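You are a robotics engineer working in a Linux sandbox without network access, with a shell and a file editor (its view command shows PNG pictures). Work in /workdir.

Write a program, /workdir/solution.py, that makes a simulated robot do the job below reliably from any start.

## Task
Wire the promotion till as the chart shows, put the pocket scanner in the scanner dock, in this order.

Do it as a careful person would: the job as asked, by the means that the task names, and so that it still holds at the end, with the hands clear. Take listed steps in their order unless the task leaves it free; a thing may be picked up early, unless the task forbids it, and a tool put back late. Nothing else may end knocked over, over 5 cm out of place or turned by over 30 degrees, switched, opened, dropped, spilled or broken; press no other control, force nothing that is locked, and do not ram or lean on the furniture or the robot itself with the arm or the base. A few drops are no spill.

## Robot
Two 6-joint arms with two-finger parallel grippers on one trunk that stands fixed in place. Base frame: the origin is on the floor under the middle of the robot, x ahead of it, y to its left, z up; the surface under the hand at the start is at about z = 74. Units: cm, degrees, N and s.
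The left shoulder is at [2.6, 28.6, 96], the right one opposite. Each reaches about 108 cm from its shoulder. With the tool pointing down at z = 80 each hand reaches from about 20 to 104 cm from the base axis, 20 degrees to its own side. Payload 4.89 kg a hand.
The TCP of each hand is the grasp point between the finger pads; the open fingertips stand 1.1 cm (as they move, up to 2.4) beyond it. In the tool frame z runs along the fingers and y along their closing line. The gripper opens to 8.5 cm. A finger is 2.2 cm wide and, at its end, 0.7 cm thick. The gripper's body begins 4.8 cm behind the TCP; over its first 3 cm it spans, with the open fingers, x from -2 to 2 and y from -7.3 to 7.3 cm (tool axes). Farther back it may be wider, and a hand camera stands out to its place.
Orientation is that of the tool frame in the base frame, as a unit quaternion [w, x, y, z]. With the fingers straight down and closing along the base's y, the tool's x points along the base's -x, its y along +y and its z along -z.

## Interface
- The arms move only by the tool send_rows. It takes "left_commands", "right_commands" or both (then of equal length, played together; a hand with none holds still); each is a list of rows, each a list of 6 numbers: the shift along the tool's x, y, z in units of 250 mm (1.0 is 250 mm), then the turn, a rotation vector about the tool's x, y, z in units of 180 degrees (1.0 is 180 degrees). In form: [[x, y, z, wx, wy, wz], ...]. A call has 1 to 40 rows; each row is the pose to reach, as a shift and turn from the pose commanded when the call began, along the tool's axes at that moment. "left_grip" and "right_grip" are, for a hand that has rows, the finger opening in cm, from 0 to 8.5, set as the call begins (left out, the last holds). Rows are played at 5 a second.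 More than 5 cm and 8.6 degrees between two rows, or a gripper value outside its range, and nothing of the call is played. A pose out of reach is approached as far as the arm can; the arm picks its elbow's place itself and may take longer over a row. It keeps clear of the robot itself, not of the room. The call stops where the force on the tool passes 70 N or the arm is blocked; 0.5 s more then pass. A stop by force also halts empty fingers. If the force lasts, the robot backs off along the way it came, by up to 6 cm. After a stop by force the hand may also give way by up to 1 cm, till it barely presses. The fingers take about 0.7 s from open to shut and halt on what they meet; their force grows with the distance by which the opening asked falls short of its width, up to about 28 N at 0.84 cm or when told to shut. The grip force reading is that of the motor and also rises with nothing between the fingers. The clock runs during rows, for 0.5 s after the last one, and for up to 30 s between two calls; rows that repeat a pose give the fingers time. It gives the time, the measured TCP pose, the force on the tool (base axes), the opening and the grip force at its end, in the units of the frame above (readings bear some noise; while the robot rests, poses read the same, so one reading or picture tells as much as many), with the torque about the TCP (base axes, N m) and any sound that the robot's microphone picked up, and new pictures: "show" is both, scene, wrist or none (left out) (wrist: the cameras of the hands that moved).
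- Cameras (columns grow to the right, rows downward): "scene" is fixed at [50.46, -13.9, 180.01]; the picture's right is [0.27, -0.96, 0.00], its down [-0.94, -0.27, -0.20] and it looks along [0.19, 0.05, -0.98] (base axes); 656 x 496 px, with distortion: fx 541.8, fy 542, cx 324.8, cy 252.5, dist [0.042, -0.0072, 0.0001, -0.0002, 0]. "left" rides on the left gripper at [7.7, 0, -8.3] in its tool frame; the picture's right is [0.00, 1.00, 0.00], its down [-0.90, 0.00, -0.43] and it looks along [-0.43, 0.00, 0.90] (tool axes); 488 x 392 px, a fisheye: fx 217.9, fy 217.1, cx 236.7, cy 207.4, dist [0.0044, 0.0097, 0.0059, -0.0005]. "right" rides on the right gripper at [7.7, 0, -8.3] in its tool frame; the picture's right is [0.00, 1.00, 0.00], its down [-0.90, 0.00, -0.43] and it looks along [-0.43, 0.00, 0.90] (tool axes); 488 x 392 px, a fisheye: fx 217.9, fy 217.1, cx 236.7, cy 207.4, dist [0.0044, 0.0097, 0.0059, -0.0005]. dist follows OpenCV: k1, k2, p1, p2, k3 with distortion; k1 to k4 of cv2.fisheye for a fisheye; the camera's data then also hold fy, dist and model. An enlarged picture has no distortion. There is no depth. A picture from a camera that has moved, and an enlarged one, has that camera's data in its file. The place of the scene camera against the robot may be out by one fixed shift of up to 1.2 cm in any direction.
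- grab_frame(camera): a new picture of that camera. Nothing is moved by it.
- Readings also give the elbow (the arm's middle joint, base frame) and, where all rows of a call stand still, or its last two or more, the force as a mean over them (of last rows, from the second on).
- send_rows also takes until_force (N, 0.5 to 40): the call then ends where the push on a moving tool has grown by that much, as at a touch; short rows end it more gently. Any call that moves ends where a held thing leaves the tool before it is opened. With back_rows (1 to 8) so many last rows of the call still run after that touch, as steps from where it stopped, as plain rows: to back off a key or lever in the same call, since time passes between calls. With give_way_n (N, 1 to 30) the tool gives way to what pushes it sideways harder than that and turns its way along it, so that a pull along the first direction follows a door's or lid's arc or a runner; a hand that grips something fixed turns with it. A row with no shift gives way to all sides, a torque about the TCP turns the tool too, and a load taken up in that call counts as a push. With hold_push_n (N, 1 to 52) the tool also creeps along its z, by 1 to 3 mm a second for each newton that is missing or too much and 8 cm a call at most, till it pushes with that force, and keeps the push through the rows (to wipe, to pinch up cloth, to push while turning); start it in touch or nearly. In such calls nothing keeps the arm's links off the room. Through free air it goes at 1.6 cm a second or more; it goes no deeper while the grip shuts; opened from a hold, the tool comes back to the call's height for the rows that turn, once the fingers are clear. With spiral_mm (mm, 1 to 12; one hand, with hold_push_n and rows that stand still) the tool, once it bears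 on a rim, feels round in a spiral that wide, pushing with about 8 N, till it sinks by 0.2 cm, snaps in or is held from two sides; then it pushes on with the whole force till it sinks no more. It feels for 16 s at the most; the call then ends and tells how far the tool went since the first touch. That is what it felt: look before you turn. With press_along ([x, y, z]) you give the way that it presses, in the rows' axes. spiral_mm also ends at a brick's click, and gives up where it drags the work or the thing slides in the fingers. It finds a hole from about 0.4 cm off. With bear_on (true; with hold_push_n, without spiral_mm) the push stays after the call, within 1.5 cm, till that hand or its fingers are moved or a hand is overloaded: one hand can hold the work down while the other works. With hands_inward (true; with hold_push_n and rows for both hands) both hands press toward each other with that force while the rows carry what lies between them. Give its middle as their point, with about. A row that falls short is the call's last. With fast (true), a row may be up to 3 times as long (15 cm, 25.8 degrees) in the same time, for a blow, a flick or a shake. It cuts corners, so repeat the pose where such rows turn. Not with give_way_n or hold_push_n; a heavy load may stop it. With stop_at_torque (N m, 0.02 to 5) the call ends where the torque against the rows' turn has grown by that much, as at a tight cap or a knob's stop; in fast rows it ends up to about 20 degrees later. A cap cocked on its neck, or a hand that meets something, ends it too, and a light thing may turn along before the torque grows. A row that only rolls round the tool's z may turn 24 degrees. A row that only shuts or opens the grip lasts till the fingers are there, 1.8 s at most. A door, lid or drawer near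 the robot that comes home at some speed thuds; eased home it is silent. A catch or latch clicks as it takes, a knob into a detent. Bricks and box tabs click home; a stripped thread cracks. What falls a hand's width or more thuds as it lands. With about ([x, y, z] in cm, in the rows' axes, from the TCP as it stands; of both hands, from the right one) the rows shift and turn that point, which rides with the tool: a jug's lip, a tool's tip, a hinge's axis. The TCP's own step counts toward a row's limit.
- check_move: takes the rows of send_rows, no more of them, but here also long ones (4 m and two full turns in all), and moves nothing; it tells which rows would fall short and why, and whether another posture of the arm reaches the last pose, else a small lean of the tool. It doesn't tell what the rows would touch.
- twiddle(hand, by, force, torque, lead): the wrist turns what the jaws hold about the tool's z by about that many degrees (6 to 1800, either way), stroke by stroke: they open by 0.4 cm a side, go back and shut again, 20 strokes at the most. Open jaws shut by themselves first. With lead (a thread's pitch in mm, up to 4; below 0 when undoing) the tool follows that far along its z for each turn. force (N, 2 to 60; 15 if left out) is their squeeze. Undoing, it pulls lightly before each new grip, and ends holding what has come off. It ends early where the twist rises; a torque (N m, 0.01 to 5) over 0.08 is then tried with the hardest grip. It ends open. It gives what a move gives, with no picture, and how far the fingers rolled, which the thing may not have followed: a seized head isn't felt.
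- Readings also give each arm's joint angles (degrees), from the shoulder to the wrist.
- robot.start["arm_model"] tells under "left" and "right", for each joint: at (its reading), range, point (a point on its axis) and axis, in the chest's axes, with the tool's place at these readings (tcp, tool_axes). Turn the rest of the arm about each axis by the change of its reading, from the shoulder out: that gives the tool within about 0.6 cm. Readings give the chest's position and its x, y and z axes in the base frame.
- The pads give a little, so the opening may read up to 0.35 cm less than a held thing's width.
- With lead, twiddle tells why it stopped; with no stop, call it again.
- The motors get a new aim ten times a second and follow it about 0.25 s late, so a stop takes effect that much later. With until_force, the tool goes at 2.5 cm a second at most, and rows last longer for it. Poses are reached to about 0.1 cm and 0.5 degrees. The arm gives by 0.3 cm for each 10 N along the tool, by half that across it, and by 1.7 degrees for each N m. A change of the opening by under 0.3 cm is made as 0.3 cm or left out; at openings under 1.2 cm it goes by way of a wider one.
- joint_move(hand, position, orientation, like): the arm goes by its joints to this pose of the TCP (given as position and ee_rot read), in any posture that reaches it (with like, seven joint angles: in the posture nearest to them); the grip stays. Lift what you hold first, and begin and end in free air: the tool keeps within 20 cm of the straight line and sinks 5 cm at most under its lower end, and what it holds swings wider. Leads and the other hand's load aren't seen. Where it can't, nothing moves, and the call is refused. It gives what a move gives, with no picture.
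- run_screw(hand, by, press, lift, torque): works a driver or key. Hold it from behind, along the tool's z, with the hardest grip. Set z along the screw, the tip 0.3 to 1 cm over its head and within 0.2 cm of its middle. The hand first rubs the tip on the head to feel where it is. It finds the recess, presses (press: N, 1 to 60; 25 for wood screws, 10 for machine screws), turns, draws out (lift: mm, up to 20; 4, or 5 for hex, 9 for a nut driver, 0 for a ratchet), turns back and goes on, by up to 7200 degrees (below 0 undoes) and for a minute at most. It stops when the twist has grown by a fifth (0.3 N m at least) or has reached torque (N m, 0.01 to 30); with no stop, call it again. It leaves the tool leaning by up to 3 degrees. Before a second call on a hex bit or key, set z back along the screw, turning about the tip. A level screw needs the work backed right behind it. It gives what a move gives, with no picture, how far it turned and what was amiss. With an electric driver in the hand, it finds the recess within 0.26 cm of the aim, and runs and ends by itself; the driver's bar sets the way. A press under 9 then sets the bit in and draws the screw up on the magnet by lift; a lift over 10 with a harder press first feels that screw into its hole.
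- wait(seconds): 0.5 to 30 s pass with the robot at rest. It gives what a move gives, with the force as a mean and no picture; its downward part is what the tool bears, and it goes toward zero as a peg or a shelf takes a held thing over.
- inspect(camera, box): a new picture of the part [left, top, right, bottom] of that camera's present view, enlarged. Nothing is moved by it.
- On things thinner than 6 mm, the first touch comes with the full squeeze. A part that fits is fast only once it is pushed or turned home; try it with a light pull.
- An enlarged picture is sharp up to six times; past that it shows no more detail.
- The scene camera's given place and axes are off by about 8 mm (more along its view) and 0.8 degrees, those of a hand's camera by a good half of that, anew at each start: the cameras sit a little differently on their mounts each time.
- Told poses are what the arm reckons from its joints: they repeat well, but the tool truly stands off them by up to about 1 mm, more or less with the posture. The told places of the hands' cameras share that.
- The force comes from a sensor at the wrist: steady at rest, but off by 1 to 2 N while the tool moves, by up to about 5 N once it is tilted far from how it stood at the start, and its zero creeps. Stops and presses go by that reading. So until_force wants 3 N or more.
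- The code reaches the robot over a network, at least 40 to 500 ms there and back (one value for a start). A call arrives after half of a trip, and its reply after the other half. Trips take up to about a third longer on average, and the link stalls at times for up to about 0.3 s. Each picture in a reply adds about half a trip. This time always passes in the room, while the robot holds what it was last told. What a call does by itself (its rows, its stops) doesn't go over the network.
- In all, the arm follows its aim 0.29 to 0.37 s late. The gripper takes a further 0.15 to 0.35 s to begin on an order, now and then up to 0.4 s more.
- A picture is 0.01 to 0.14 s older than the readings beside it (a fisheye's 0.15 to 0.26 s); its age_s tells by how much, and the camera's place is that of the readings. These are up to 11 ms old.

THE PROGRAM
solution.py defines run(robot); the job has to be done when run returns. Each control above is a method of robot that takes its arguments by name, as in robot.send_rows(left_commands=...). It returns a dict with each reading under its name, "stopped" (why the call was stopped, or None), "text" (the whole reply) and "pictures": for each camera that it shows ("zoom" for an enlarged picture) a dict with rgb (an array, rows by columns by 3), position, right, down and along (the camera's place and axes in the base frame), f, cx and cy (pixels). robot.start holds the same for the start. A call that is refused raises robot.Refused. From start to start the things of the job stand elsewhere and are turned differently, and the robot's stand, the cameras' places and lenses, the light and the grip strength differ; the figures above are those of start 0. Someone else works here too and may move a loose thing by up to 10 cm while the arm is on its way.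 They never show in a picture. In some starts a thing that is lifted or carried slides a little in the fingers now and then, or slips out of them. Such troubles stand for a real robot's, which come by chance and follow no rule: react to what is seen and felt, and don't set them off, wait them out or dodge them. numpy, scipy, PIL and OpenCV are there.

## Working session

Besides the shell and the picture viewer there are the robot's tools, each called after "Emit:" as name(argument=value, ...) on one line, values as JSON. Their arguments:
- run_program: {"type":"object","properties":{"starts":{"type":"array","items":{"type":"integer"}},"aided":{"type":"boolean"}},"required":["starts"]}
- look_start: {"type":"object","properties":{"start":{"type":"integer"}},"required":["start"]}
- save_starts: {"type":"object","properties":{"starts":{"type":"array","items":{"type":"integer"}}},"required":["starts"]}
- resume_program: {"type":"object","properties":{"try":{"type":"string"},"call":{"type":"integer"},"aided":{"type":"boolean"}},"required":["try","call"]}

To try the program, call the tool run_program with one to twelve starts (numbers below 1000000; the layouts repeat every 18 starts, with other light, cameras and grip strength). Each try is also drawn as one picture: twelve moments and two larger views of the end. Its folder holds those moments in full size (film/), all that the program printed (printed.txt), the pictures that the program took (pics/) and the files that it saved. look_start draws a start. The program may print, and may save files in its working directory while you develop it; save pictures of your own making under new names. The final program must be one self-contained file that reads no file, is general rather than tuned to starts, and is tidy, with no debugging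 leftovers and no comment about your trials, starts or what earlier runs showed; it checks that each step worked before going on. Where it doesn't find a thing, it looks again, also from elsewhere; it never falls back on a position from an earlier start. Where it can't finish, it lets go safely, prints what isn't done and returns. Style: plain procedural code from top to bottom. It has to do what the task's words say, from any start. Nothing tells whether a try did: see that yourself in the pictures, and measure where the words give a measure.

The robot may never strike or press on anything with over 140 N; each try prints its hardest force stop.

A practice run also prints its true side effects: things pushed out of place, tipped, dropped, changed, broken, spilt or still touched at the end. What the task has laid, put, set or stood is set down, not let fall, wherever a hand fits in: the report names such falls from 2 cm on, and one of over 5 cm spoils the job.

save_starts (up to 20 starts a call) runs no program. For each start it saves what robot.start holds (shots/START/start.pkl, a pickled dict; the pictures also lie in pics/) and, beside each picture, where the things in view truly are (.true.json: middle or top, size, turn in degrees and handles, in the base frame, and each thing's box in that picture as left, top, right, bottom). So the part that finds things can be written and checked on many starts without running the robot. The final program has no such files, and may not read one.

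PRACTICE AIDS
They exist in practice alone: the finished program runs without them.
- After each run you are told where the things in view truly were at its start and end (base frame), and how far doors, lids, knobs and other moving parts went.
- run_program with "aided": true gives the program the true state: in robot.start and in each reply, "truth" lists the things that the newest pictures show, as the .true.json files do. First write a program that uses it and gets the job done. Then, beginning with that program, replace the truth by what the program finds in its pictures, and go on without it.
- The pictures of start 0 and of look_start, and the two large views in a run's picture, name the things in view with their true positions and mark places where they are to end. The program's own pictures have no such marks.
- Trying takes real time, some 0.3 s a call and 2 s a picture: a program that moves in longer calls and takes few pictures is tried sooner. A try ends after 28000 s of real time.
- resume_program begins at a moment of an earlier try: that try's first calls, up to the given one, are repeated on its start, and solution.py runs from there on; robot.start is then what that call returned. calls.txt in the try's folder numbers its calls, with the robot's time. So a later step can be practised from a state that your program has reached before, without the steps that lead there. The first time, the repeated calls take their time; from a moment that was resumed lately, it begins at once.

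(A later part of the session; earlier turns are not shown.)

View /workdir/v/m0.png

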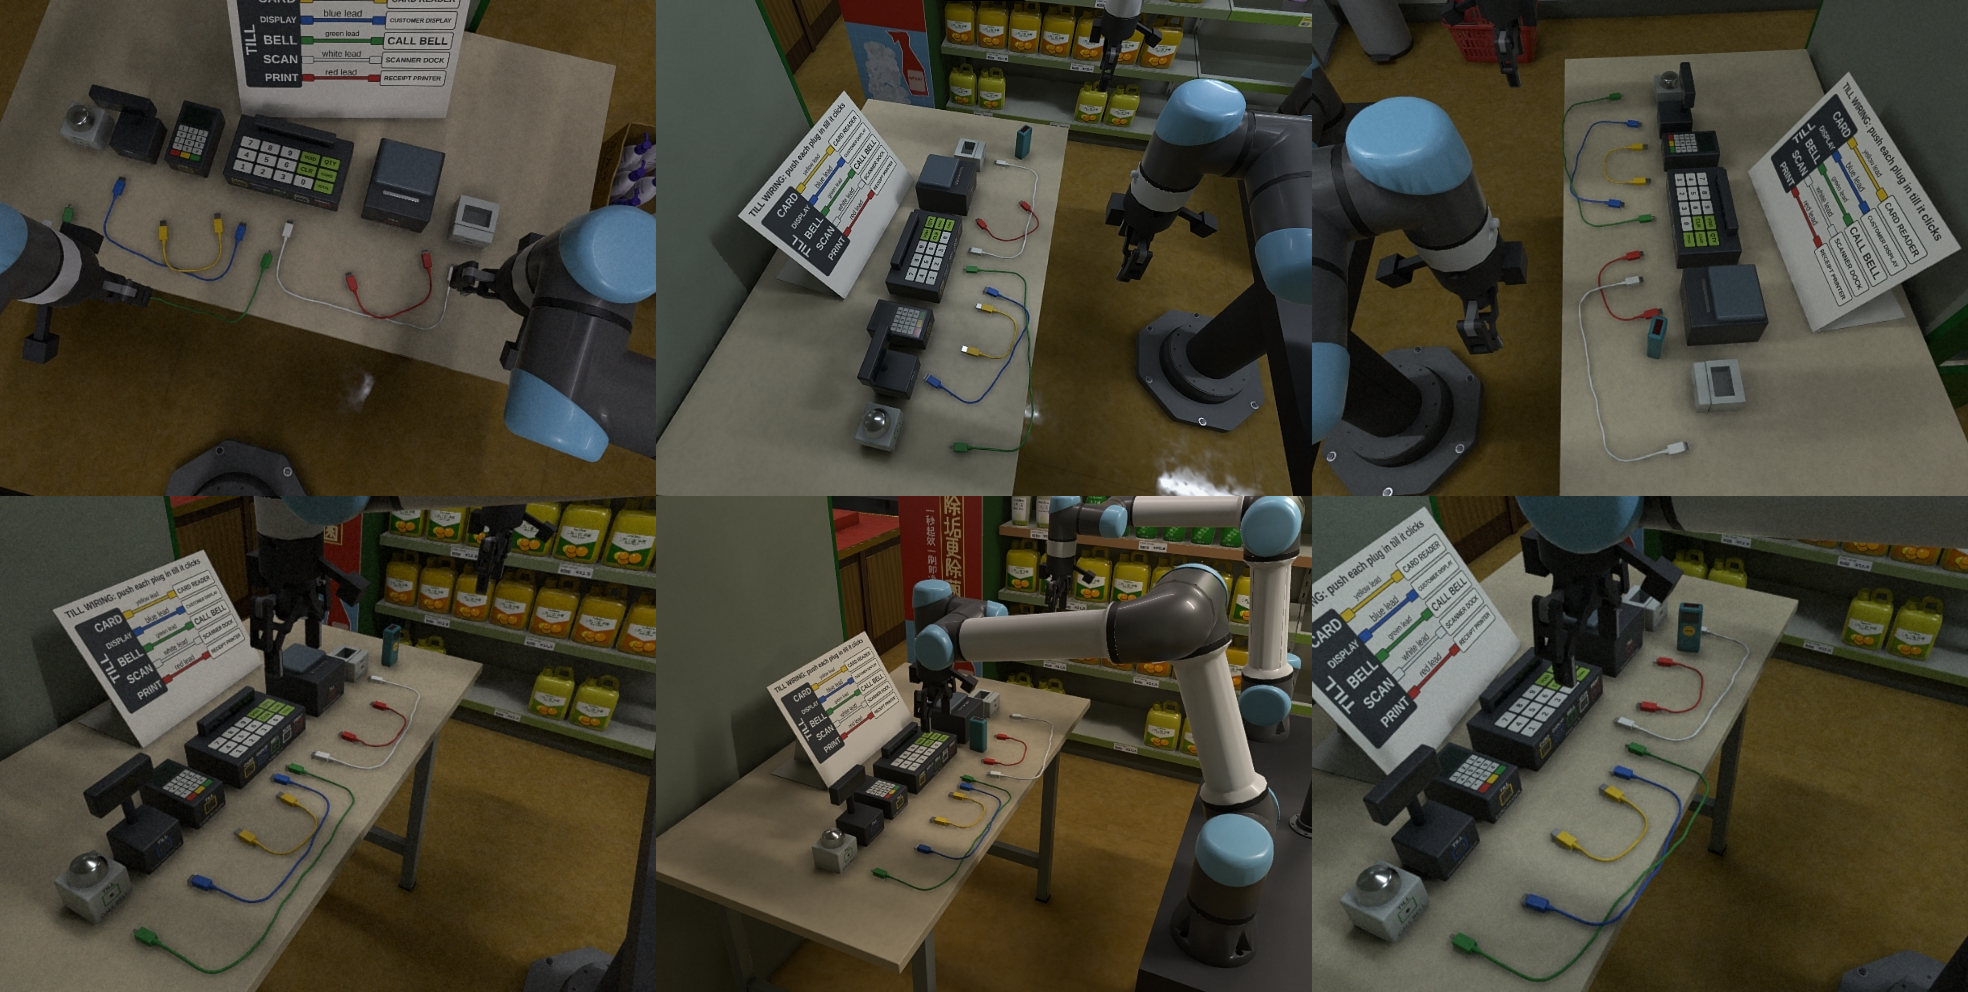

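View /workdir/v/m1.png

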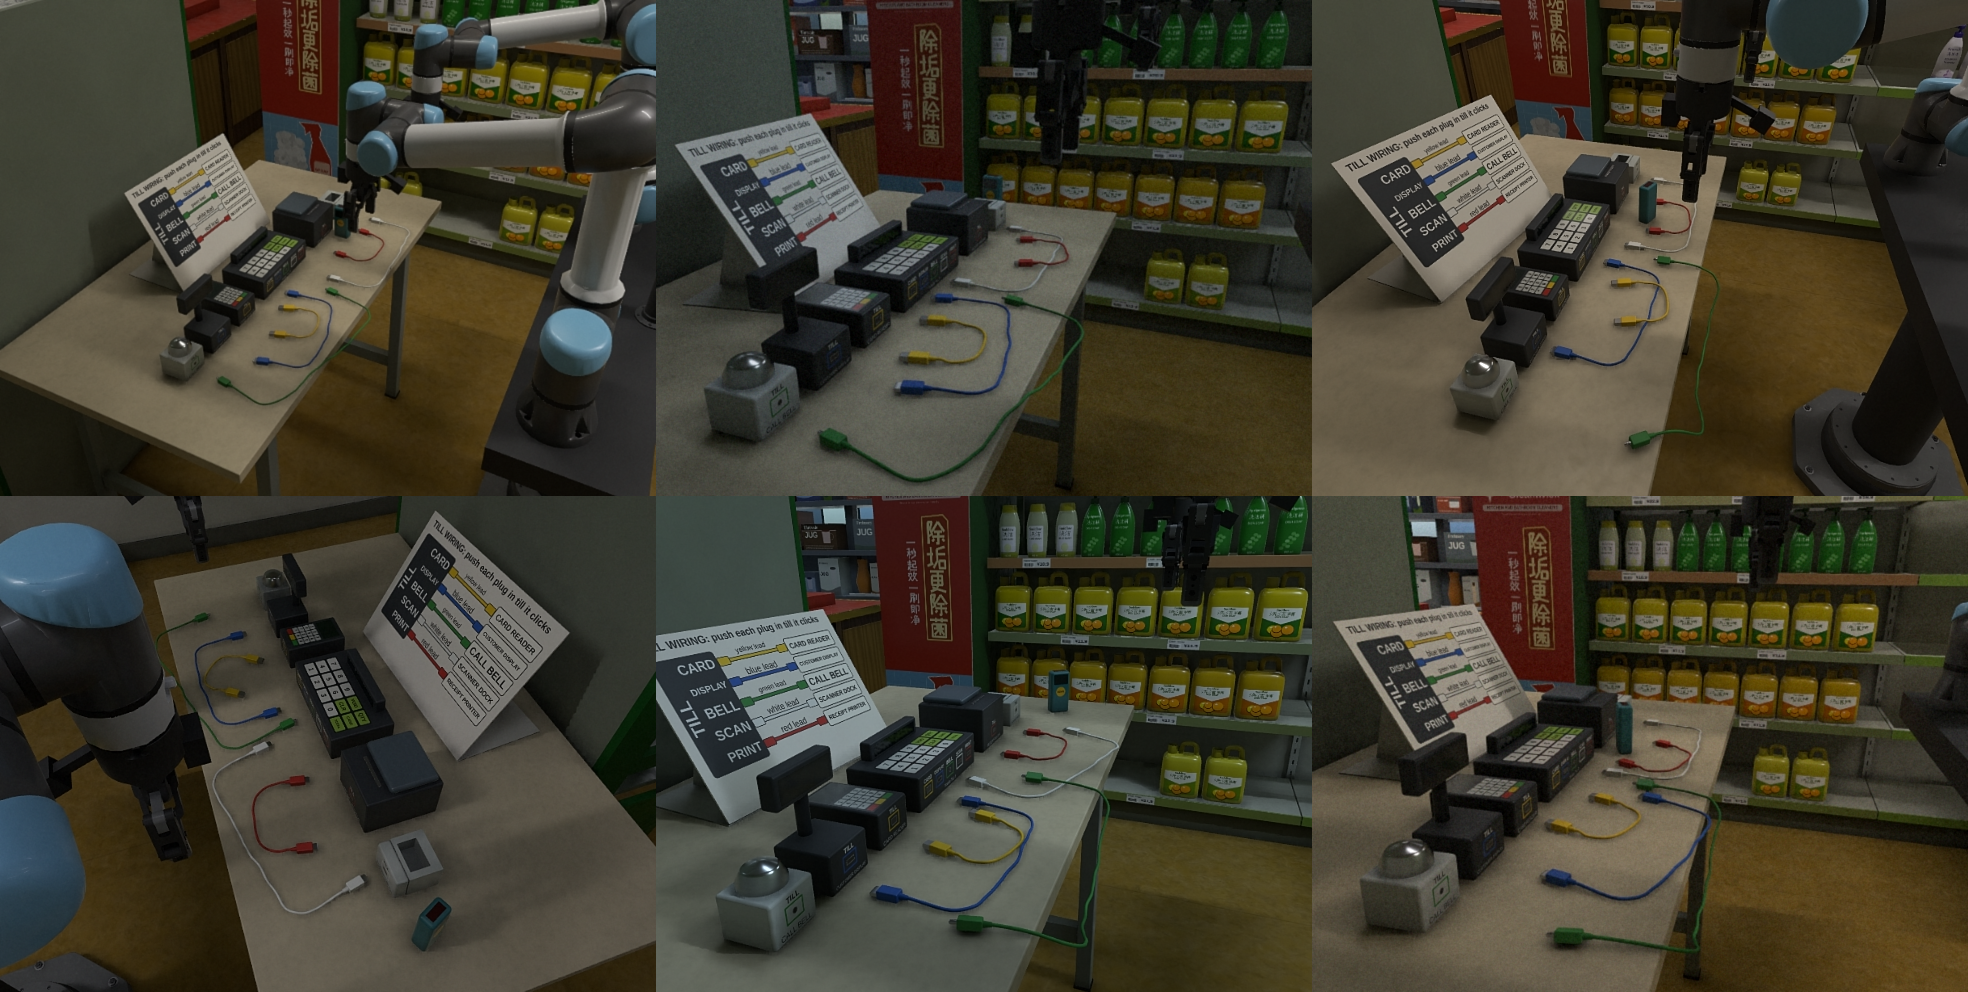

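View /workdir/v/m2.png

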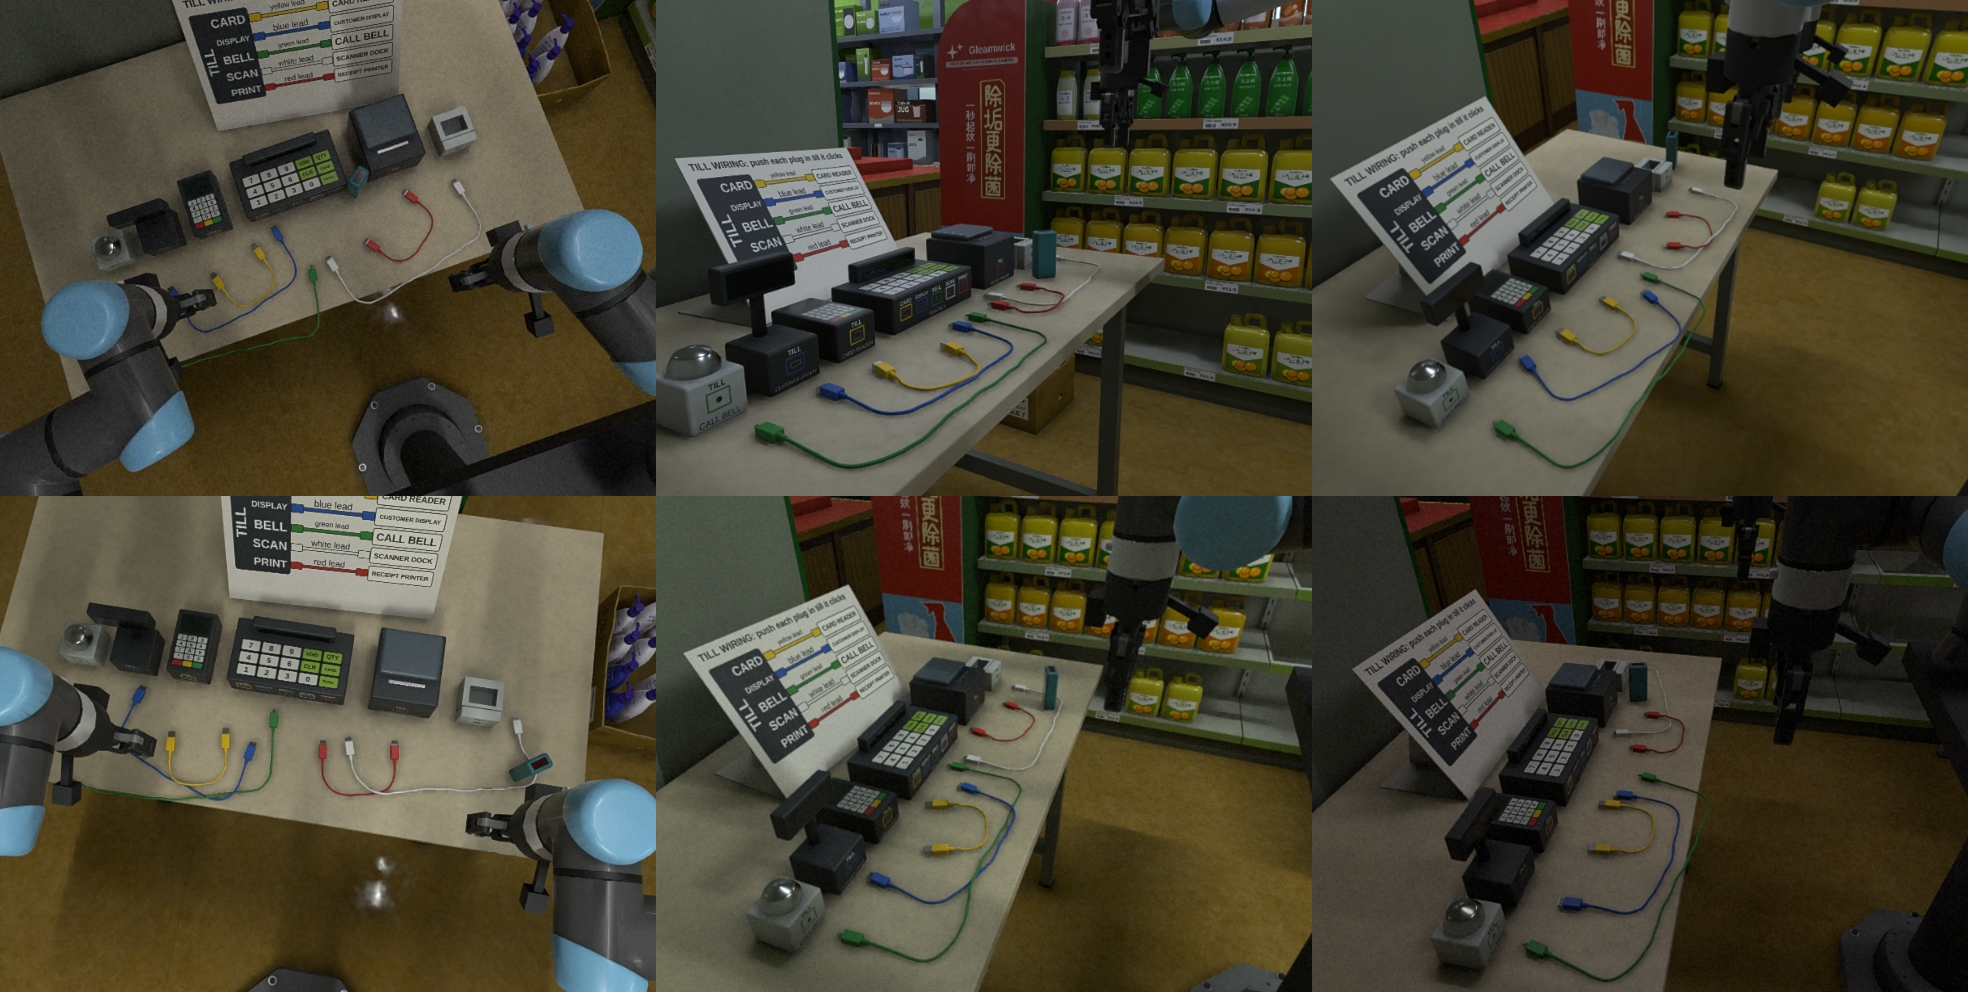

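```bash
cd /workdir; python3 -c "
import json,pickle
for i in range(18):
    d=pickle.load(open(f'shots/{i}/start.pkl','rb'))
    T={}
    for c in ['scene','left','right']:
        for t in json.load(open(f'shots/{i}/pics/000_{c}.true.json'))['things']:
            if 'lead' in t['name']: continue
            T[(t['name'],tuple(t['centre']))]=t
    print(i,d['left_position'],d['right_position'],d['left_ee_rot'],d['chest position'],d['pictures']['scene']['position'],d['pictures']['scene']['f'],d['pictures']['left']['f'],d['pictures']['left']['rgb'].shape, d['pictures']['left']['model'])
    print('   ','; '.join(f\"{k[0][:2]} {k[1][0]},{k[1][1]},{k[1][2]} {t['yaw']:.0f}/{t['tilt']}\" for k,t in T.items()))
"; python3 -c "import cv2,scipy,numpy;print(cv2.__version__,scipy.__version__,numpy.__version__)"; python3 -c "import torch"; python3 -c "import matplotlib"; python3 -c "import sklearn"; which gcc g++; cat shots/13/pics/000_left.json
```

```text
0 [53.71, 16.03, 109.47] [65.69, -33.32, 109.52] [0.0, 0.001, 1.0, 0.0] [0.0, -0.01, 95.99] [ 50.46 -13.9  180.01] 541.8 217.9 (392, 488, 3) fisheye
    ye 72.2,13.5,74.6 -67/90; ye 68.0,23.5,74.6 -70/89; bl 71.8,8.9,74.6 -91/90; bl 74.5,34.9,74.6 -93/90; gr 67.7,2.3,74.9 -95/90; gr 66.5,42.5,74.9 -81/90; wh 74.7,0.0,74.6 -90/90; wh 74.4,-33.3,74.6 -91/90; re 67.8,-14.9,74.6 -55/89; re 75.9,-28.0,74.6 -66/90; po 75.3,-44.3,79.0 90/0
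1 [56.4, 28.6, 106.56] [62.44, -23.82, 104.63] [-0.001, 0.001, 1.0, 0.0] [-0.02, 0.0, 95.99] [ 70.75  71.66 164.84] 409.2 217.9 (392, 488, 3) fisheye
    ye 79.8,28.4,74.6 -93/90; ye 80.6,39.5,74.6 -94/90; bl 79.2,23.8,74.6 -104/88; bl 87.1,47.8,74.6 -109/90; gr 85.7,18.5,74.6 -81/90; gr 78.4,58.9,74.6 -80/90; wh 85.7,12.8,74.6 -90/90; wh 85.6,-20.5,74.6 -90/90; re 86.3,3.8,74.6 -131/90; re 75.6,-5.2,74.6 -129/90; po 80.0,-26.0,79.0 63/0
2 [52.13, 33.04, 105.79] [53.26, -17.6, 108.72] [0.001, 0.0, 1.0, 0.0] [-0.0, 0.01, 96.01] [ 67.96 -45.38 163.08] 493.6 217.9 (392, 488, 3) fisheye
    ye 75.1,30.7,74.6 -91/90; ye 75.3,41.8,74.6 -91/90; bl 68.7,24.5,74.6 -103/88; bl 74.6,50.0,74.6 -103/90; gr 75.4,19.8,74.6 -84/90; gr 70.6,60.5,74.6 -80/90; wh 71.5,4.0,74.6 -81/88; wh 76.7,-29.0,74.6 -81/90; re 72.0,10.2,74.6 -79/90; re 74.7,-3.6,74.6 -79/90; po 75.0,-10.6,79.0 -109/0
3 [65.07, 38.74, 108.32] [54.35, -13.62, 103.41] [0.0, 0.001, 1.0, 0.0] [0.0, 0.02, 95.99] [ 30.65  89.43 139.25] 528.4 217.9 (392, 488, 3) fisheye
    ye 71.8,32.6,74.6 -95/90; ye 72.6,43.7,74.6 -96/90; bl 75.9,28.5,74.6 -84/90; bl 72.8,54.6,74.6 -83/90; gr 75.3,24.5,74.6 -87/90; gr 73.4,65.5,74.6 -87/90; wh 72.8,18.6,74.6 -83/90; wh 76.8,-14.5,74.6 -83/90; re 71.4,10.0,74.6 -93/90; re 71.1,-4.2,74.6 -91/90; po 78.1,-24.7,79.0 -95/0
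4 [70.38, 26.77, 102.33] [63.04, -29.99, 110.1] [0.0, 0.001, 1.0, 0.0] [-0.01, 0.0, 96.0] [  7.39 138.41 172.35] 663.6 217.9 (392, 488, 3) fisheye
    ye 71.0,16.0,74.6 -86/90; ye 70.2,27.1,74.6 -86/90; bl 71.0,11.5,74.6 -89/90; bl 68.6,37.8,74.6 -89/90; gr 72.2,7.9,74.6 -91/90; gr 73.2,48.8,74.6 -91/90; wh 66.5,2.9,74.6 -77/90; wh 73.7,-29.6,74.6 -77/90; re 70.6,-2.2,74.6 -81/90; re 72.9,-16.2,74.6 -81/90; po 76.4,-7.4,79.0 -2/0
5 [64.07, 28.85, 108.62] [65.34, -20.78, 103.77] [0.0, 0.001, 1.0, 0.0] [0.0, -0.01, 95.99] [ 37.3   72.91 144.6 ] 604.0 217.9 (392, 488, 3) fisheye
    ye 67.7,18.6,74.6 -101/90; ye 69.8,29.4,74.6 -101/90; bl 68.2,13.9,74.6 -88/90; bl 67.8,40.1,74.6 -86/90; gr 68.6,8.0,74.6 -94/90; gr 72.9,48.8,74.6 -93/90; wh 73.1,3.0,74.6 -92/90; wh 72.1,-30.3,74.6 -92/90; re 71.5,-2.8,74.6 -78/90; re 74.3,-16.6,74.6 -78/90; po 72.2,-23.5,79.0 -164/0
6 [54.78, 27.89, 105.35] [55.13, -10.25, 107.32] [-0.001, 0.001, 1.0, 0.0] [-0.01, 0.0, 96.01] [  5.47 142.7  180.67] 663.6 217.9 (392, 488, 3) fisheye
    ye 73.7,29.8,74.6 -66/90; ye 70.5,39.6,74.6 -72/90; bl 75.5,24.0,74.6 -81/90; bl 69.2,49.4,74.6 -73/90; gr 66.7,18.5,74.6 -99/90; gr 73.4,59.0,74.6 -99/90; wh 68.6,13.0,74.6 -86/90; wh 70.9,-20.2,74.6 -86/90; re 72.4,1.6,74.6 -94/90; re 71.4,-12.4,74.6 -94/90; po 76.8,-8.5,79.0 178/0
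7 [54.98, 28.25, 103.91] [51.14, -22.97, 111.23] [0.0, 0.001, 1.0, 0.0] [-0.01, 0.01, 96.0] [ 41.4   89.86 115.02] 559.9 217.9 (392, 488, 3) fisheye
    ye 74.9,20.6,74.6 -78/90; ye 72.6,31.5,74.6 -78/90; bl 77.0,12.7,74.6 -75/90; bl 70.0,38.1,74.6 -75/90; gr 65.7,9.6,74.6 -101/90; gr 73.6,49.8,74.6 -101/90; wh 76.5,5.6,74.6 -90/90; wh 76.8,-27.7,74.6 -90/90; re 68.6,-7.7,74.7 -75/87; re 72.4,-21.3,74.6 -75/89; po 86.7,-39.7,79.0 173/0
8 [58.31, 29.45, 103.44] [53.41, -16.96, 107.69] [0.001, -0.001, 1.0, 0.0] [0.0, 0.0, 96.02] [ 53.08  90.62 135.01] 445.9 217.9 (392, 488, 3) fisheye
    ye 71.7,22.6,74.6 -71/89; ye 67.9,33.1,74.6 -71/89; bl 75.4,16.9,74.6 -92/90; bl 76.5,43.2,74.6 -92/90; gr 65.1,13.3,75.0 -87/90; gr 59.9,55.4,74.7 -52/96; wh 72.8,9.3,74.6 -87/90; wh 74.3,-23.9,74.6 -87/90; re 69.6,2.0,74.6 -81/90; re 71.8,-11.9,74.6 -81/90; po 72.8,-3.3,79.0 71/0
9 [66.7, 41.28, 106.03] [54.07, -14.68, 109.32] [0.0, 0.0, 1.0, 0.0] [-0.02, -0.0, 96.01] [ 60.32 -47.9  157.9 ] 534.0 217.9 (392, 488, 3) fisheye
    ye 67.3,35.1,74.6 -127/90; ye 73.9,44.1,74.6 -127/90; bl 73.1,26.9,74.6 -88/90; bl 72.3,53.1,74.6 -88/90; gr 75.5,22.8,74.6 -76/90; gr 65.8,62.6,74.6 -76/90; wh 68.8,18.4,74.6 -78/90; wh 76.0,-14.1,74.6 -78/90; re 73.3,8.6,74.6 -102/90; re 70.2,-5.1,74.6 -102/90; po 83.3,-25.4,79.0 25/0
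10 [50.26, 24.85, 107.3] [54.88, -11.29, 105.77] [0.0, 0.0, 1.0, 0.0] [0.01, -0.01, 96.0] [ 49.73  98.17 114.65] 565.1 217.9 (392, 488, 3) fisheye
    ye 76.1,27.9,74.6 -102/90; ye 78.5,38.8,74.6 -103/90; bl 79.8,23.9,74.6 -90/90; bl 79.7,50.2,74.6 -90/90; gr 72.8,11.9,74.9 -91/90; gr 68.7,52.2,74.8 -77/90; wh 81.6,16.3,74.6 -107/90; wh 71.8,-15.5,74.6 -107/90; re 79.9,2.0,74.6 -91/90; re 79.7,-12.1,74.6 -91/90; po 78.9,-31.1,79.0 -144/0
11 [50.21, 24.96, 109.53] [53.05, -17.93, 106.52] [0.0, 0.0, 1.0, 0.0] [0.01, -0.0, 95.99] [ 49.15  93.82 111.61] 549.4 217.9 (392, 488, 3) fisheye
    ye 73.0,16.6,74.6 -106/90; ye 76.0,27.3,74.6 -106/90; bl 65.5,14.3,74.6 -103/90; bl 71.3,40.0,74.6 -103/90; gr 67.7,9.7,74.9 -94/90; gr 66.3,50.0,74.9 -80/90; wh 74.3,5.2,74.6 -87/90; wh 74.6,-28.1,74.6 -91/90; re 73.5,0.0,74.6 -112/90; re 69.2,-13.3,74.6 -110/90; po 76.2,-8.0,79.0 -65/0
12 [64.85, 37.11, 104.91] [54.98, -10.76, 107.72] [0.0, 0.0, 1.0, -0.001] [-0.0, -0.0, 95.99] [ 58.28  14.15 181.35] 476.8 217.9 (392, 488, 3) fisheye
    ye 73.9,24.9,74.6 -73/90; ye 70.7,35.5,74.6 -73/90; bl 76.5,19.7,74.6 -78/90; bl 70.9,45.4,74.6 -78/90; gr 65.3,15.1,74.7 -101/90; gr 71.2,55.5,74.6 -94/90; wh 65.9,10.3,74.6 -78/90; wh 72.9,-22.3,74.6 -78/90; re 67.0,0.3,74.6 -57/90; re 74.6,-11.5,74.6 -57/90; po 80.8,-0.6,79.0 128/0
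13 [50.66, 24.01, 111.53] [69.09, -33.14, 101.67] [0.0, 0.0, 1.0, 0.0] [0.01, 0.01, 96.01] [ 32.72  83.9  106.48] 568.7 217.9 (392, 488, 3) fisheye
    ye 74.7,20.2,74.6 -110/90; ye 78.6,30.6,74.6 -110/90; bl 78.3,12.2,74.6 -94/90; bl 80.1,38.4,74.6 -94/90; gr 78.4,7.2,74.6 -91/90; gr 79.2,48.2,74.6 -91/90; wh 81.3,-4.1,74.6 -87/90; wh 83.9,-37.3,74.6 -85/90; re 78.1,-0.1,74.6 -93/90; re 78.9,-12.8,74.6 -83/90; po 80.0,-22.6,79.0 49/0
14 [52.93, 18.4, 111.0] [57.72, -22.97, 104.1] [0.0, 0.0, 1.0, 0.0] [0.0, 0.0, 96.01] [ 40.64  73.09 138.11] 501.5 217.9 (392, 488, 3) fisheye
    ye 76.6,12.9,74.6 -103/90; ye 79.1,23.7,74.6 -103/90; bl 70.5,7.9,74.6 -115/90; bl 81.6,31.8,74.6 -115/90; gr 73.2,2.5,74.6 -95/90; gr 77.0,43.3,74.6 -95/90; wh 80.5,-1.9,74.6 -91/90; wh 77.6,-35.0,74.6 -94/90; re 73.2,-9.7,74.7 -71/87; re 78.6,-21.7,74.6 -65/90; po 89.6,-46.0,79.0 103/0
15 [66.56, 32.94, 103.79] [63.03, -24.78, 104.03] [0.0, 0.0, 1.0, 0.0] [0.02, -0.01, 96.0] [ 54.89   1.32 184.63] 563.8 217.9 (392, 488, 3) fisheye
    ye 75.2,23.3,74.6 -79/90; ye 72.9,33.8,74.6 -83/89; bl 73.5,18.2,74.6 -98/88; bl 81.4,42.2,74.6 -105/90; gr 80.7,14.7,74.6 -84/90; gr 75.3,55.3,74.6 -78/90; wh 77.4,-1.0,74.6 -74/90; wh 86.8,-32.9,74.6 -74/90; re 76.0,4.1,74.6 -82/90; re 78.1,-9.8,74.6 -82/90; po 78.2,-34.7,79.0 -56/0
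16 [52.81, 18.61, 103.79] [53.23, -17.6, 110.57] [0.0, 0.0, 1.0, -0.001] [-0.02, 0.01, 96.0] [ 48.22  81.96 136.89] 500.0 217.9 (392, 488, 3) fisheye
    ye 80.4,18.9,74.6 -66/90; ye 75.9,29.0,74.6 -66/90; bl 77.0,12.6,74.6 -98/90; bl 81.6,38.0,74.6 -96/90; gr 81.6,7.1,74.6 -88/90; gr 80.1,48.1,74.6 -86/90; wh 79.5,3.8,74.6 -90/90; wh 79.5,-29.5,74.6 -90/90; re 82.3,-6.4,74.6 -103/90; re 79.1,-20.1,74.6 -103/90; po 70.8,-24.1,79.0 112/0
17 [56.21, 32.98, 104.32] [63.55, -17.0, 107.82] [0.0, 0.001, 1.0, 0.0] [0.01, -0.01, 96.01] [ 62.61  89.68 138.91] 487.3 217.9 (392, 488, 3) fisheye
    ye 82.6,22.5,74.6 -84/90; ye 81.3,33.7,74.6 -82/90; bl 80.7,19.4,74.6 -89/90; bl 82.7,45.2,74.6 -85/90; gr 77.3,13.1,74.6 -101/90; gr 85.3,53.3,74.6 -101/90; wh 86.3,-1.4,74.6 -73/90; wh 96.0,-33.3,74.6 -73/90; re 81.2,3.7,74.6 -91/90; re 80.8,-10.4,74.7 -91/87; po 86.2,-18.0,79.0 18/0
4.12.0 1.16.1 2.3.5
{"position": [43.04, 24.0, 119.82], "right": [-0.0007, 1.0, -0.0003], "down": [0.903, 0.0008, 0.4297], "along": [0.4297, 0.0001, -0.903], "f": 217.9, "cx": 236.7, "cy": 207.4, "fy": 217.1, "dist": [0.0044, 0.0097, 0.0059, -0.0005], "model": "fisheye", "age_s": 0.185}Traceback (most recent call last):
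  File "<string>", line 1, in <module>
    import torch
ModuleNotFoundError: No module named 'torch'
Traceback (most recent call last):
  File "<string>", line 1, in <module>
    import matplotlib
ModuleNotFoundError: No module named 'matplotlib'
Traceback (most recent call last):
  File "<string>", line 1, in <module>
    import sklearn
ModuleNotFoundError: No module named 'sklearn'
which: no gcc in (/usr/local/sbin:/usr/local/bin:/usr/sbin:/usr/bin:/sbin:/bin)
which: no g++ in (/usr/local/sbin:/usr/local/bin:/usr/sbin:/usr/bin:/sbin:/bin)
```

Emit:
look_start(start=13)

```text
clock: 0.0
left_position: [50.66, 24.01, 111.53]
left_ee_rot: [0.0, 0.0, 1.0, 0.0]
left_ft_force: [0.0, 0.0, 0.0]
left_moment: [0.0, 0.0, 0.0]
left_finger_gap: 8.51
left_finger_force: 0.1
left_joint angles: [5.8, -3.9, 0.0, 97.8, 93.9, 90.0, 5.8]
left_elbow: [3.12, 41.63, 138.41]
right_position: [69.09, -33.14, 101.67]
right_ee_rot: [0.0, 0.0, 1.0, 0.0]
right_ft_force: [0.0, 0.0, 0.0]
right_moment: [0.0, 0.0, 0.0]
right_finger_gap: 8.51
right_finger_force: 0.0
right_joint angles: [-4.1, 19.9, 0.0, 85.0, 104.9, 90.0, -4.1]
right_elbow: [20.5, -42.28, 135.98]
chest position: [0.01, 0.01, 96.01]
chest axes: [[1.0, -0.0004, 0.0], [0.0004, 1.0, 0.0], [0.0, 0.0, 1.0]]
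pictures: runs/002_start13/pics/000_scene.png, runs/002_start13/pics/000_right.png, runs/002_start13/pics/000_left.png
```

View /workdir/runs/002_start13/pics/000_scene.png

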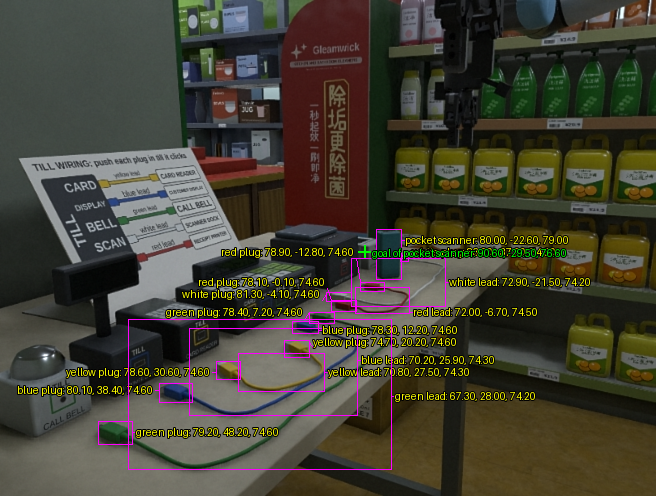

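```bash
cd /workdir; cat > lib0.py <<'EOF'
import numpy as np, cv2, pickle
from scipy.spatial.transform import Rotation as Rot
DOWN=np.array([[-1.,0,0],[0,1,0],[0,0,-1]])
S={}
def note(r):
    S['r']=r; return r
def pose(h):
    r=S['r']; q=r[h+'_ee_rot']
    return np.array(r[h+'_position'],float), Rot.from_quat([q[1],q[2],q[3],q[0]]).as_matrix()
def ori(yaw=0,pitch=0):
    # pitch>0: fingers point forward
    return Rot.from_euler('z',yaw,degrees=True).as_matrix()@Rot.from_euler('y',-pitch,degrees=True).as_matrix()@DOWN
def rows_to(h,p,R,step=3.0,ang=7.0):
    p0,R0=pose(h)
    d=R0.T@(np.array(p,float)-p0); w=Rot.from_matrix(R0.T@R).as_rotvec(degrees=True)
    n=int(max(1,np.ceil(np.linalg.norm(d)/step),np.ceil(np.linalg.norm(w)/ang)))
    return [list(d*k/n/25)+list(w*k/n/180) for k in range(1,n+1)]
def move(robot,h,p,R,grip=None,step=3.0,**kw):
    a={h+'_commands':rows_to(h,p,R,step)}
    if grip is not None: a[h+'_grip']=grip
    r=note(robot.send_rows(**a,**kw))
    if r['stopped']: print('stopped',r['stopped'])
    return r
def save(name,pic,extra=None):
    cv2.imwrite(name+'.png',pic['rgb'][...,::-1])
    d={k:v for k,v in pic.items() if k!='rgb'}
    d['state']={k:v for k,v in S['r'].items() if k not in('pictures',)}
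    d['extra']=extra
    pickle.dump(d,open(name+'.pkl','wb'))
EOF
cat lib0.py > solution.py; cat >> solution.py <<'EOF'
def run(robot):
    note(robot.start)
    print(robot.start.get('truth'))
    move(robot,'right',[60,-45,105],ori())
    for i,y in enumerate([42,32,20,4]):
        r=move(robot,'left',[72,y,82],ori(0,35),show='wrist')
        print(r['text'])
        save(f'L{i}',r['pictures']['left'])
        r=robot.inspect(camera='left',box=[150,80,330,225])
        print(r['text'], r['pictures']['zoom']['rgb'].shape, {k:v for k,v in r['pictures']['zoom'].items() if k!='rgb'})
        save(f'Lz{i}',r['pictures']['zoom'])
    move(robot,'left',[60,35,105],ori())
    for i,y in enumerate([-34,-20,-4]):
        move(robot,'right',[66,y,100],ori(0,35))
        r=move(robot,'right',[72,y,82],ori(0,35),show='wrist')
        save(f'R{i}',r['pictures']['right'])
        r=robot.inspect(camera='right',box=[150,80,330,225])
        save(f'Rz{i}',r['pictures']['zoom'])
EOF
```

```text
(no output)
```

Emit:
run_program(starts=[0], aided=true)

```text
start 0: the program ran to its end; ended at 29 s after 19 calls; force stops 0; side effects: none; picture: runs/003_start0/film.png
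truly, at the start (base frame, cm): yellow lead middle [64.3, 16.2, 74.5]; yellow plug middle [72.2, 13.5, 74.6], turned -67.0 degrees; yellow plug middle [68.0, 23.5, 74.6], turned -70.0 degrees; blue lead middle [64.2, 22.3, 74.3]; blue plug middle [71.8, 8.9, 74.6], turned -91.0 degrees; blue plug middle [74.5, 34.9, 74.6], turned -93.0 degrees; green lead middle [56.8, 22.0, 70.5]; green plug middle [67.7, 2.3, 74.9], turned -95.0 degrees; green plug middle [66.5, 42.5, 74.9], turned -81.0 degrees; white lead middle [64.8, -16.7, 74.2]; white plug middle [74.7, 0.0, 74.6], turned -90.0 degrees; white plug middle [74.4, -33.3, 74.6], turned -91.0 degrees; red lead middle [66.4, -24.6, 74.4]; red plug middle [67.8, -14.9, 74.6], turned -55.0 degrees; red plug middle [75.9, -28.0, 74.6], turned -66.0 degrees; pocket scanner middle [75.3, -44.3, 79.0], turned 90.0 degrees
truly, at the end (base frame, cm): yellow lead middle [64.3, 16.2, 74.5]; yellow plug middle [72.2, 13.5, 74.6], turned -67.0 degrees; yellow plug middle [68.0, 23.5, 74.6], turned -70.0 degrees; blue lead middle [64.2, 22.3, 74.3]; blue plug middle [71.8, 8.9, 74.6], turned -91.0 degrees; blue plug middle [74.5, 34.9, 74.6], turned -93.0 degrees; green lead middle [56.8, 22.0, 70.5]; green plug middle [67.7, 2.3, 74.9], turned -95.0 degrees; green plug middle [66.5, 42.5, 74.9], turned -81.0 degrees; white lead middle [64.8, -16.7, 74.2]; white plug middle [74.7, 0.0, 74.6], turned -90.0 degrees; white plug middle [74.4, -33.3, 74.6], turned -91.0 degrees; red lead middle [66.4, -24.6, 74.4]; red plug middle [67.8, -14.9, 74.6], turned -55.0 degrees; red plug middle [75.9, -28.0, 74.6], turned -66.0 degrees; pocket scanner middle [75.3, -44.3, 79.0], turned 90.0 degrees
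ion: [0.0, -0.02, 95.99]
chest axes: [[1.0, -0.0001, 0.0], [0.0001, 1.0, 0.0001], [0.0, -0.0001, 1.0]]
2.25 times; it has an f, cx and cy of its own (488, 488, 3) {'position': array([60.96, 32.05, 84.39]), 'right': array([ 4.0e-04,  1.0e+00, -1.5e-03]), 'down': array([0.4913, 0.0011, 0.871 ]), 'along': array([ 0.871 , -0.0011, -0.4913]), 'f': 489.5, 'cx': 233.7, 'cy': 396.9, 'age_s': 0.209}
clock: 9.3
left_position: [71.95, 19.99, 81.96]
left_ee_rot: [0.297, 0.001, 0.955, 0.002]
left_ft_force: [-0.2, 0.2, 0.8]
left_moment: [-0.07, 0.04, 0.02]
left_finger_gap: 8.53
left_finger_force: 0.0
left_joint angles: [9.3, 37.9, 0.0, 110.2, 182.2, 95.5, 7.5]
left_elbow: [31.6, 37.1, 129.51]
right_position: [59.95, -44.98, 105.01]
right_ee_rot: [0.0, 0.0, 1.0, 0.0]
right_ft_force: [0.1, 0.4, -0.1]
right_moment: [-0.05, -0.02, 0.01]
right_finger_gap: 8.53
right_finger_force: 0.0
right_joint angles: [-17.5, 5.7, 0.0, 97.7, 103.4, 90.0, -17.5]
right_elbow: [10.2, -42.59, 138.29]
left joints allow a turn about the tool's z of: [180.0, -160.0]
chest position: [0.0, -0.01, 95.99]
chest axes: [[1.0, -0.0001, 0.0], [0.0001, 1.0, -0.0001], [0.0, 0.0001, 1.0]]
2.25 times; it has an f, cx and cy of its own (488, 488, 3) {'position': array([60.93, 20.08, 84.43]), 'right': array([8.0e-04, 1.0e+00, 3.7e-03]), 'down': array([ 0.5003, -0.0035,  0.8658]), 'along': array([ 0.8658,  0.0011, -0.5003]), 'f': 489.5, 'cx': 233.7, 'cy': 396.9, 'age_s': 0.234}
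clock: 11.5
left_position: [72.01, 3.97, 82.03]
left_ee_rot: [0.302, -0.001, 0.953, 0.0]
left_ft_force: [-0.4, 0.4, 0.5]
left_moment: [-0.08, 0.02, -0.01]
left_finger_gap: 8.53
left_finger_force: 0.1
left_joint angles: [24.1, 44.1, 0.0, 96.1, 172.8, 103.6, 20.2]
left_elbow: [32.69, 29.3, 126.52]
right_position: [59.96, -44.98, 105.0]
right_ee_rot: [0.0, 0.0, 1.0, 0.0]
right_ft_force: [0.4, 0.7, 0.0]
right_moment: [-0.09, 0.03, 0.01]
right_finger_gap: 8.53
right_finger_force: 0.0
right_joint angles: [-17.5, 5.7, 0.0, 97.7, 103.4, 90.0, -17.5]
right_elbow: [10.2, -42.59, 138.29]
left joints allow a turn about the tool's z of: [190.0, -150.0]
chest position: [0.0, -0.02, 95.99]
chest axes: [[1.0, -0.0001, 0.0], [0.0001, 1.0, 0.0001], [0.0, -0.0001, 1.0]]
2.25 times; it has an f, cx and cy of its own (488, 488, 3) {'position': array([60.97,  4.06, 84.4 ]), 'right': array([ 1.0e-04,  1.0e+00, -2.1e-03]), 'down': array([0.4919, 0.0017, 0.8706]), 'along': array([ 0.8706, -0.001 , -0.4919]), 'f': 489.5, 'cx': 233.7, 'cy': 396.9, 'age_s': 0.218}
```

```bash
cd /workdir; ls runs/003_start0 runs/003_start0/*/ | head -80; cat > mont.py <<'EOF'
import sys,cv2,numpy as np
def mont(files,out,cols=3,scale=1.0,label=True,gain=1.0):
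    ims=[cv2.imread(f) if isinstance(f,str) else f for f in files]
    ims=[cv2.resize(i,None,fx=scale,fy=scale,interpolation=cv2.INTER_CUBIC if scale>1 else cv2.INTER_AREA) for i in ims]
    H=max(i.shape[0] for i in ims);W=max(i.shape[1] for i in ims)
    rows=(len(ims)+cols-1)//cols
    M=np.zeros((rows*H,cols*W,3),np.uint8)
    for k,i in enumerate(ims):
        i=np.clip(i*gain,0,255).astype(np.uint8)
        if label and isinstance(files[k],str): cv2.putText(i,files[k].split('/')[-1][:-4],(3,14),0,0.5,(255,0,255),1)
        M[k//cols*H:k//cols*H+i.shape[0],k%cols*W:k%cols*W+i.shape[1]]=i
    cv2.imwrite(out,M)
if __name__=='__main__':
    mont(sys.argv[4:],sys.argv[1],int(sys.argv[2]),float(sys.argv[3]))
EOF
```

```text
runs/003_start0:
L0.pkl
L0.png
L1.pkl
L1.png
L2.pkl
L2.png
L3.pkl
L3.png
Lz0.pkl
Lz0.png
Lz1.pkl
Lz1.png
Lz2.pkl
Lz2.png
Lz3.pkl
Lz3.png
R0.pkl
R0.png
R1.pkl
R1.png
R2.pkl
R2.png
Rz0.pkl
Rz0.png
Rz1.pkl
Rz1.png
Rz2.pkl
Rz2.png
calls.txt
film
film.png
pics
printed.txt
solution.py

runs/003_start0/film/:
00_0s.png
01_6s.png
02_6s.png
03_12s.png
04_12s.png
05_17s.png
06_17s.png
07_24s.png
08_24s.png
09_29s.png
10_29s.png
11_29s.png

runs/003_start0/pics/:
000_left.json
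000_left.png
000_right.json
000_right.png
000_scene.json
000_scene.png
002_left.json
002_left.png
004_zoom.json
004_zoom.png
005_left.json
005_left.png
006_zoom.json
006_zoom.png
007_left.json
007_left.png
008_zoom.json
008_zoom.png
009_left.json
009_left.png
011_zoom.json
011_zoom.png
015_right.json
015_right.png
016_zoom.json
016_zoom.png
018_right.json
018_right.png
020_zoom.json
```

```bash
cd /workdir; R=runs/003_start0; python3 mont.py v/a.png 4 1 $R/L?.png $R/Lz?.png $R/R?.png $R/R0.png $R/Rz?.png; cat $R/calls.txt | cut -c1-200 | head
```

```text
1 1.8 s send_rows
2 5.6 s send_rows
3 5.7 s inspect
4 7.4 s send_rows
5 7.5 s inspect
6 9.3 s send_rows
7 9.5 s inspect
8 11.5 s send_rows
9 11.7 s inspect
10 15.4 s send_rows
```

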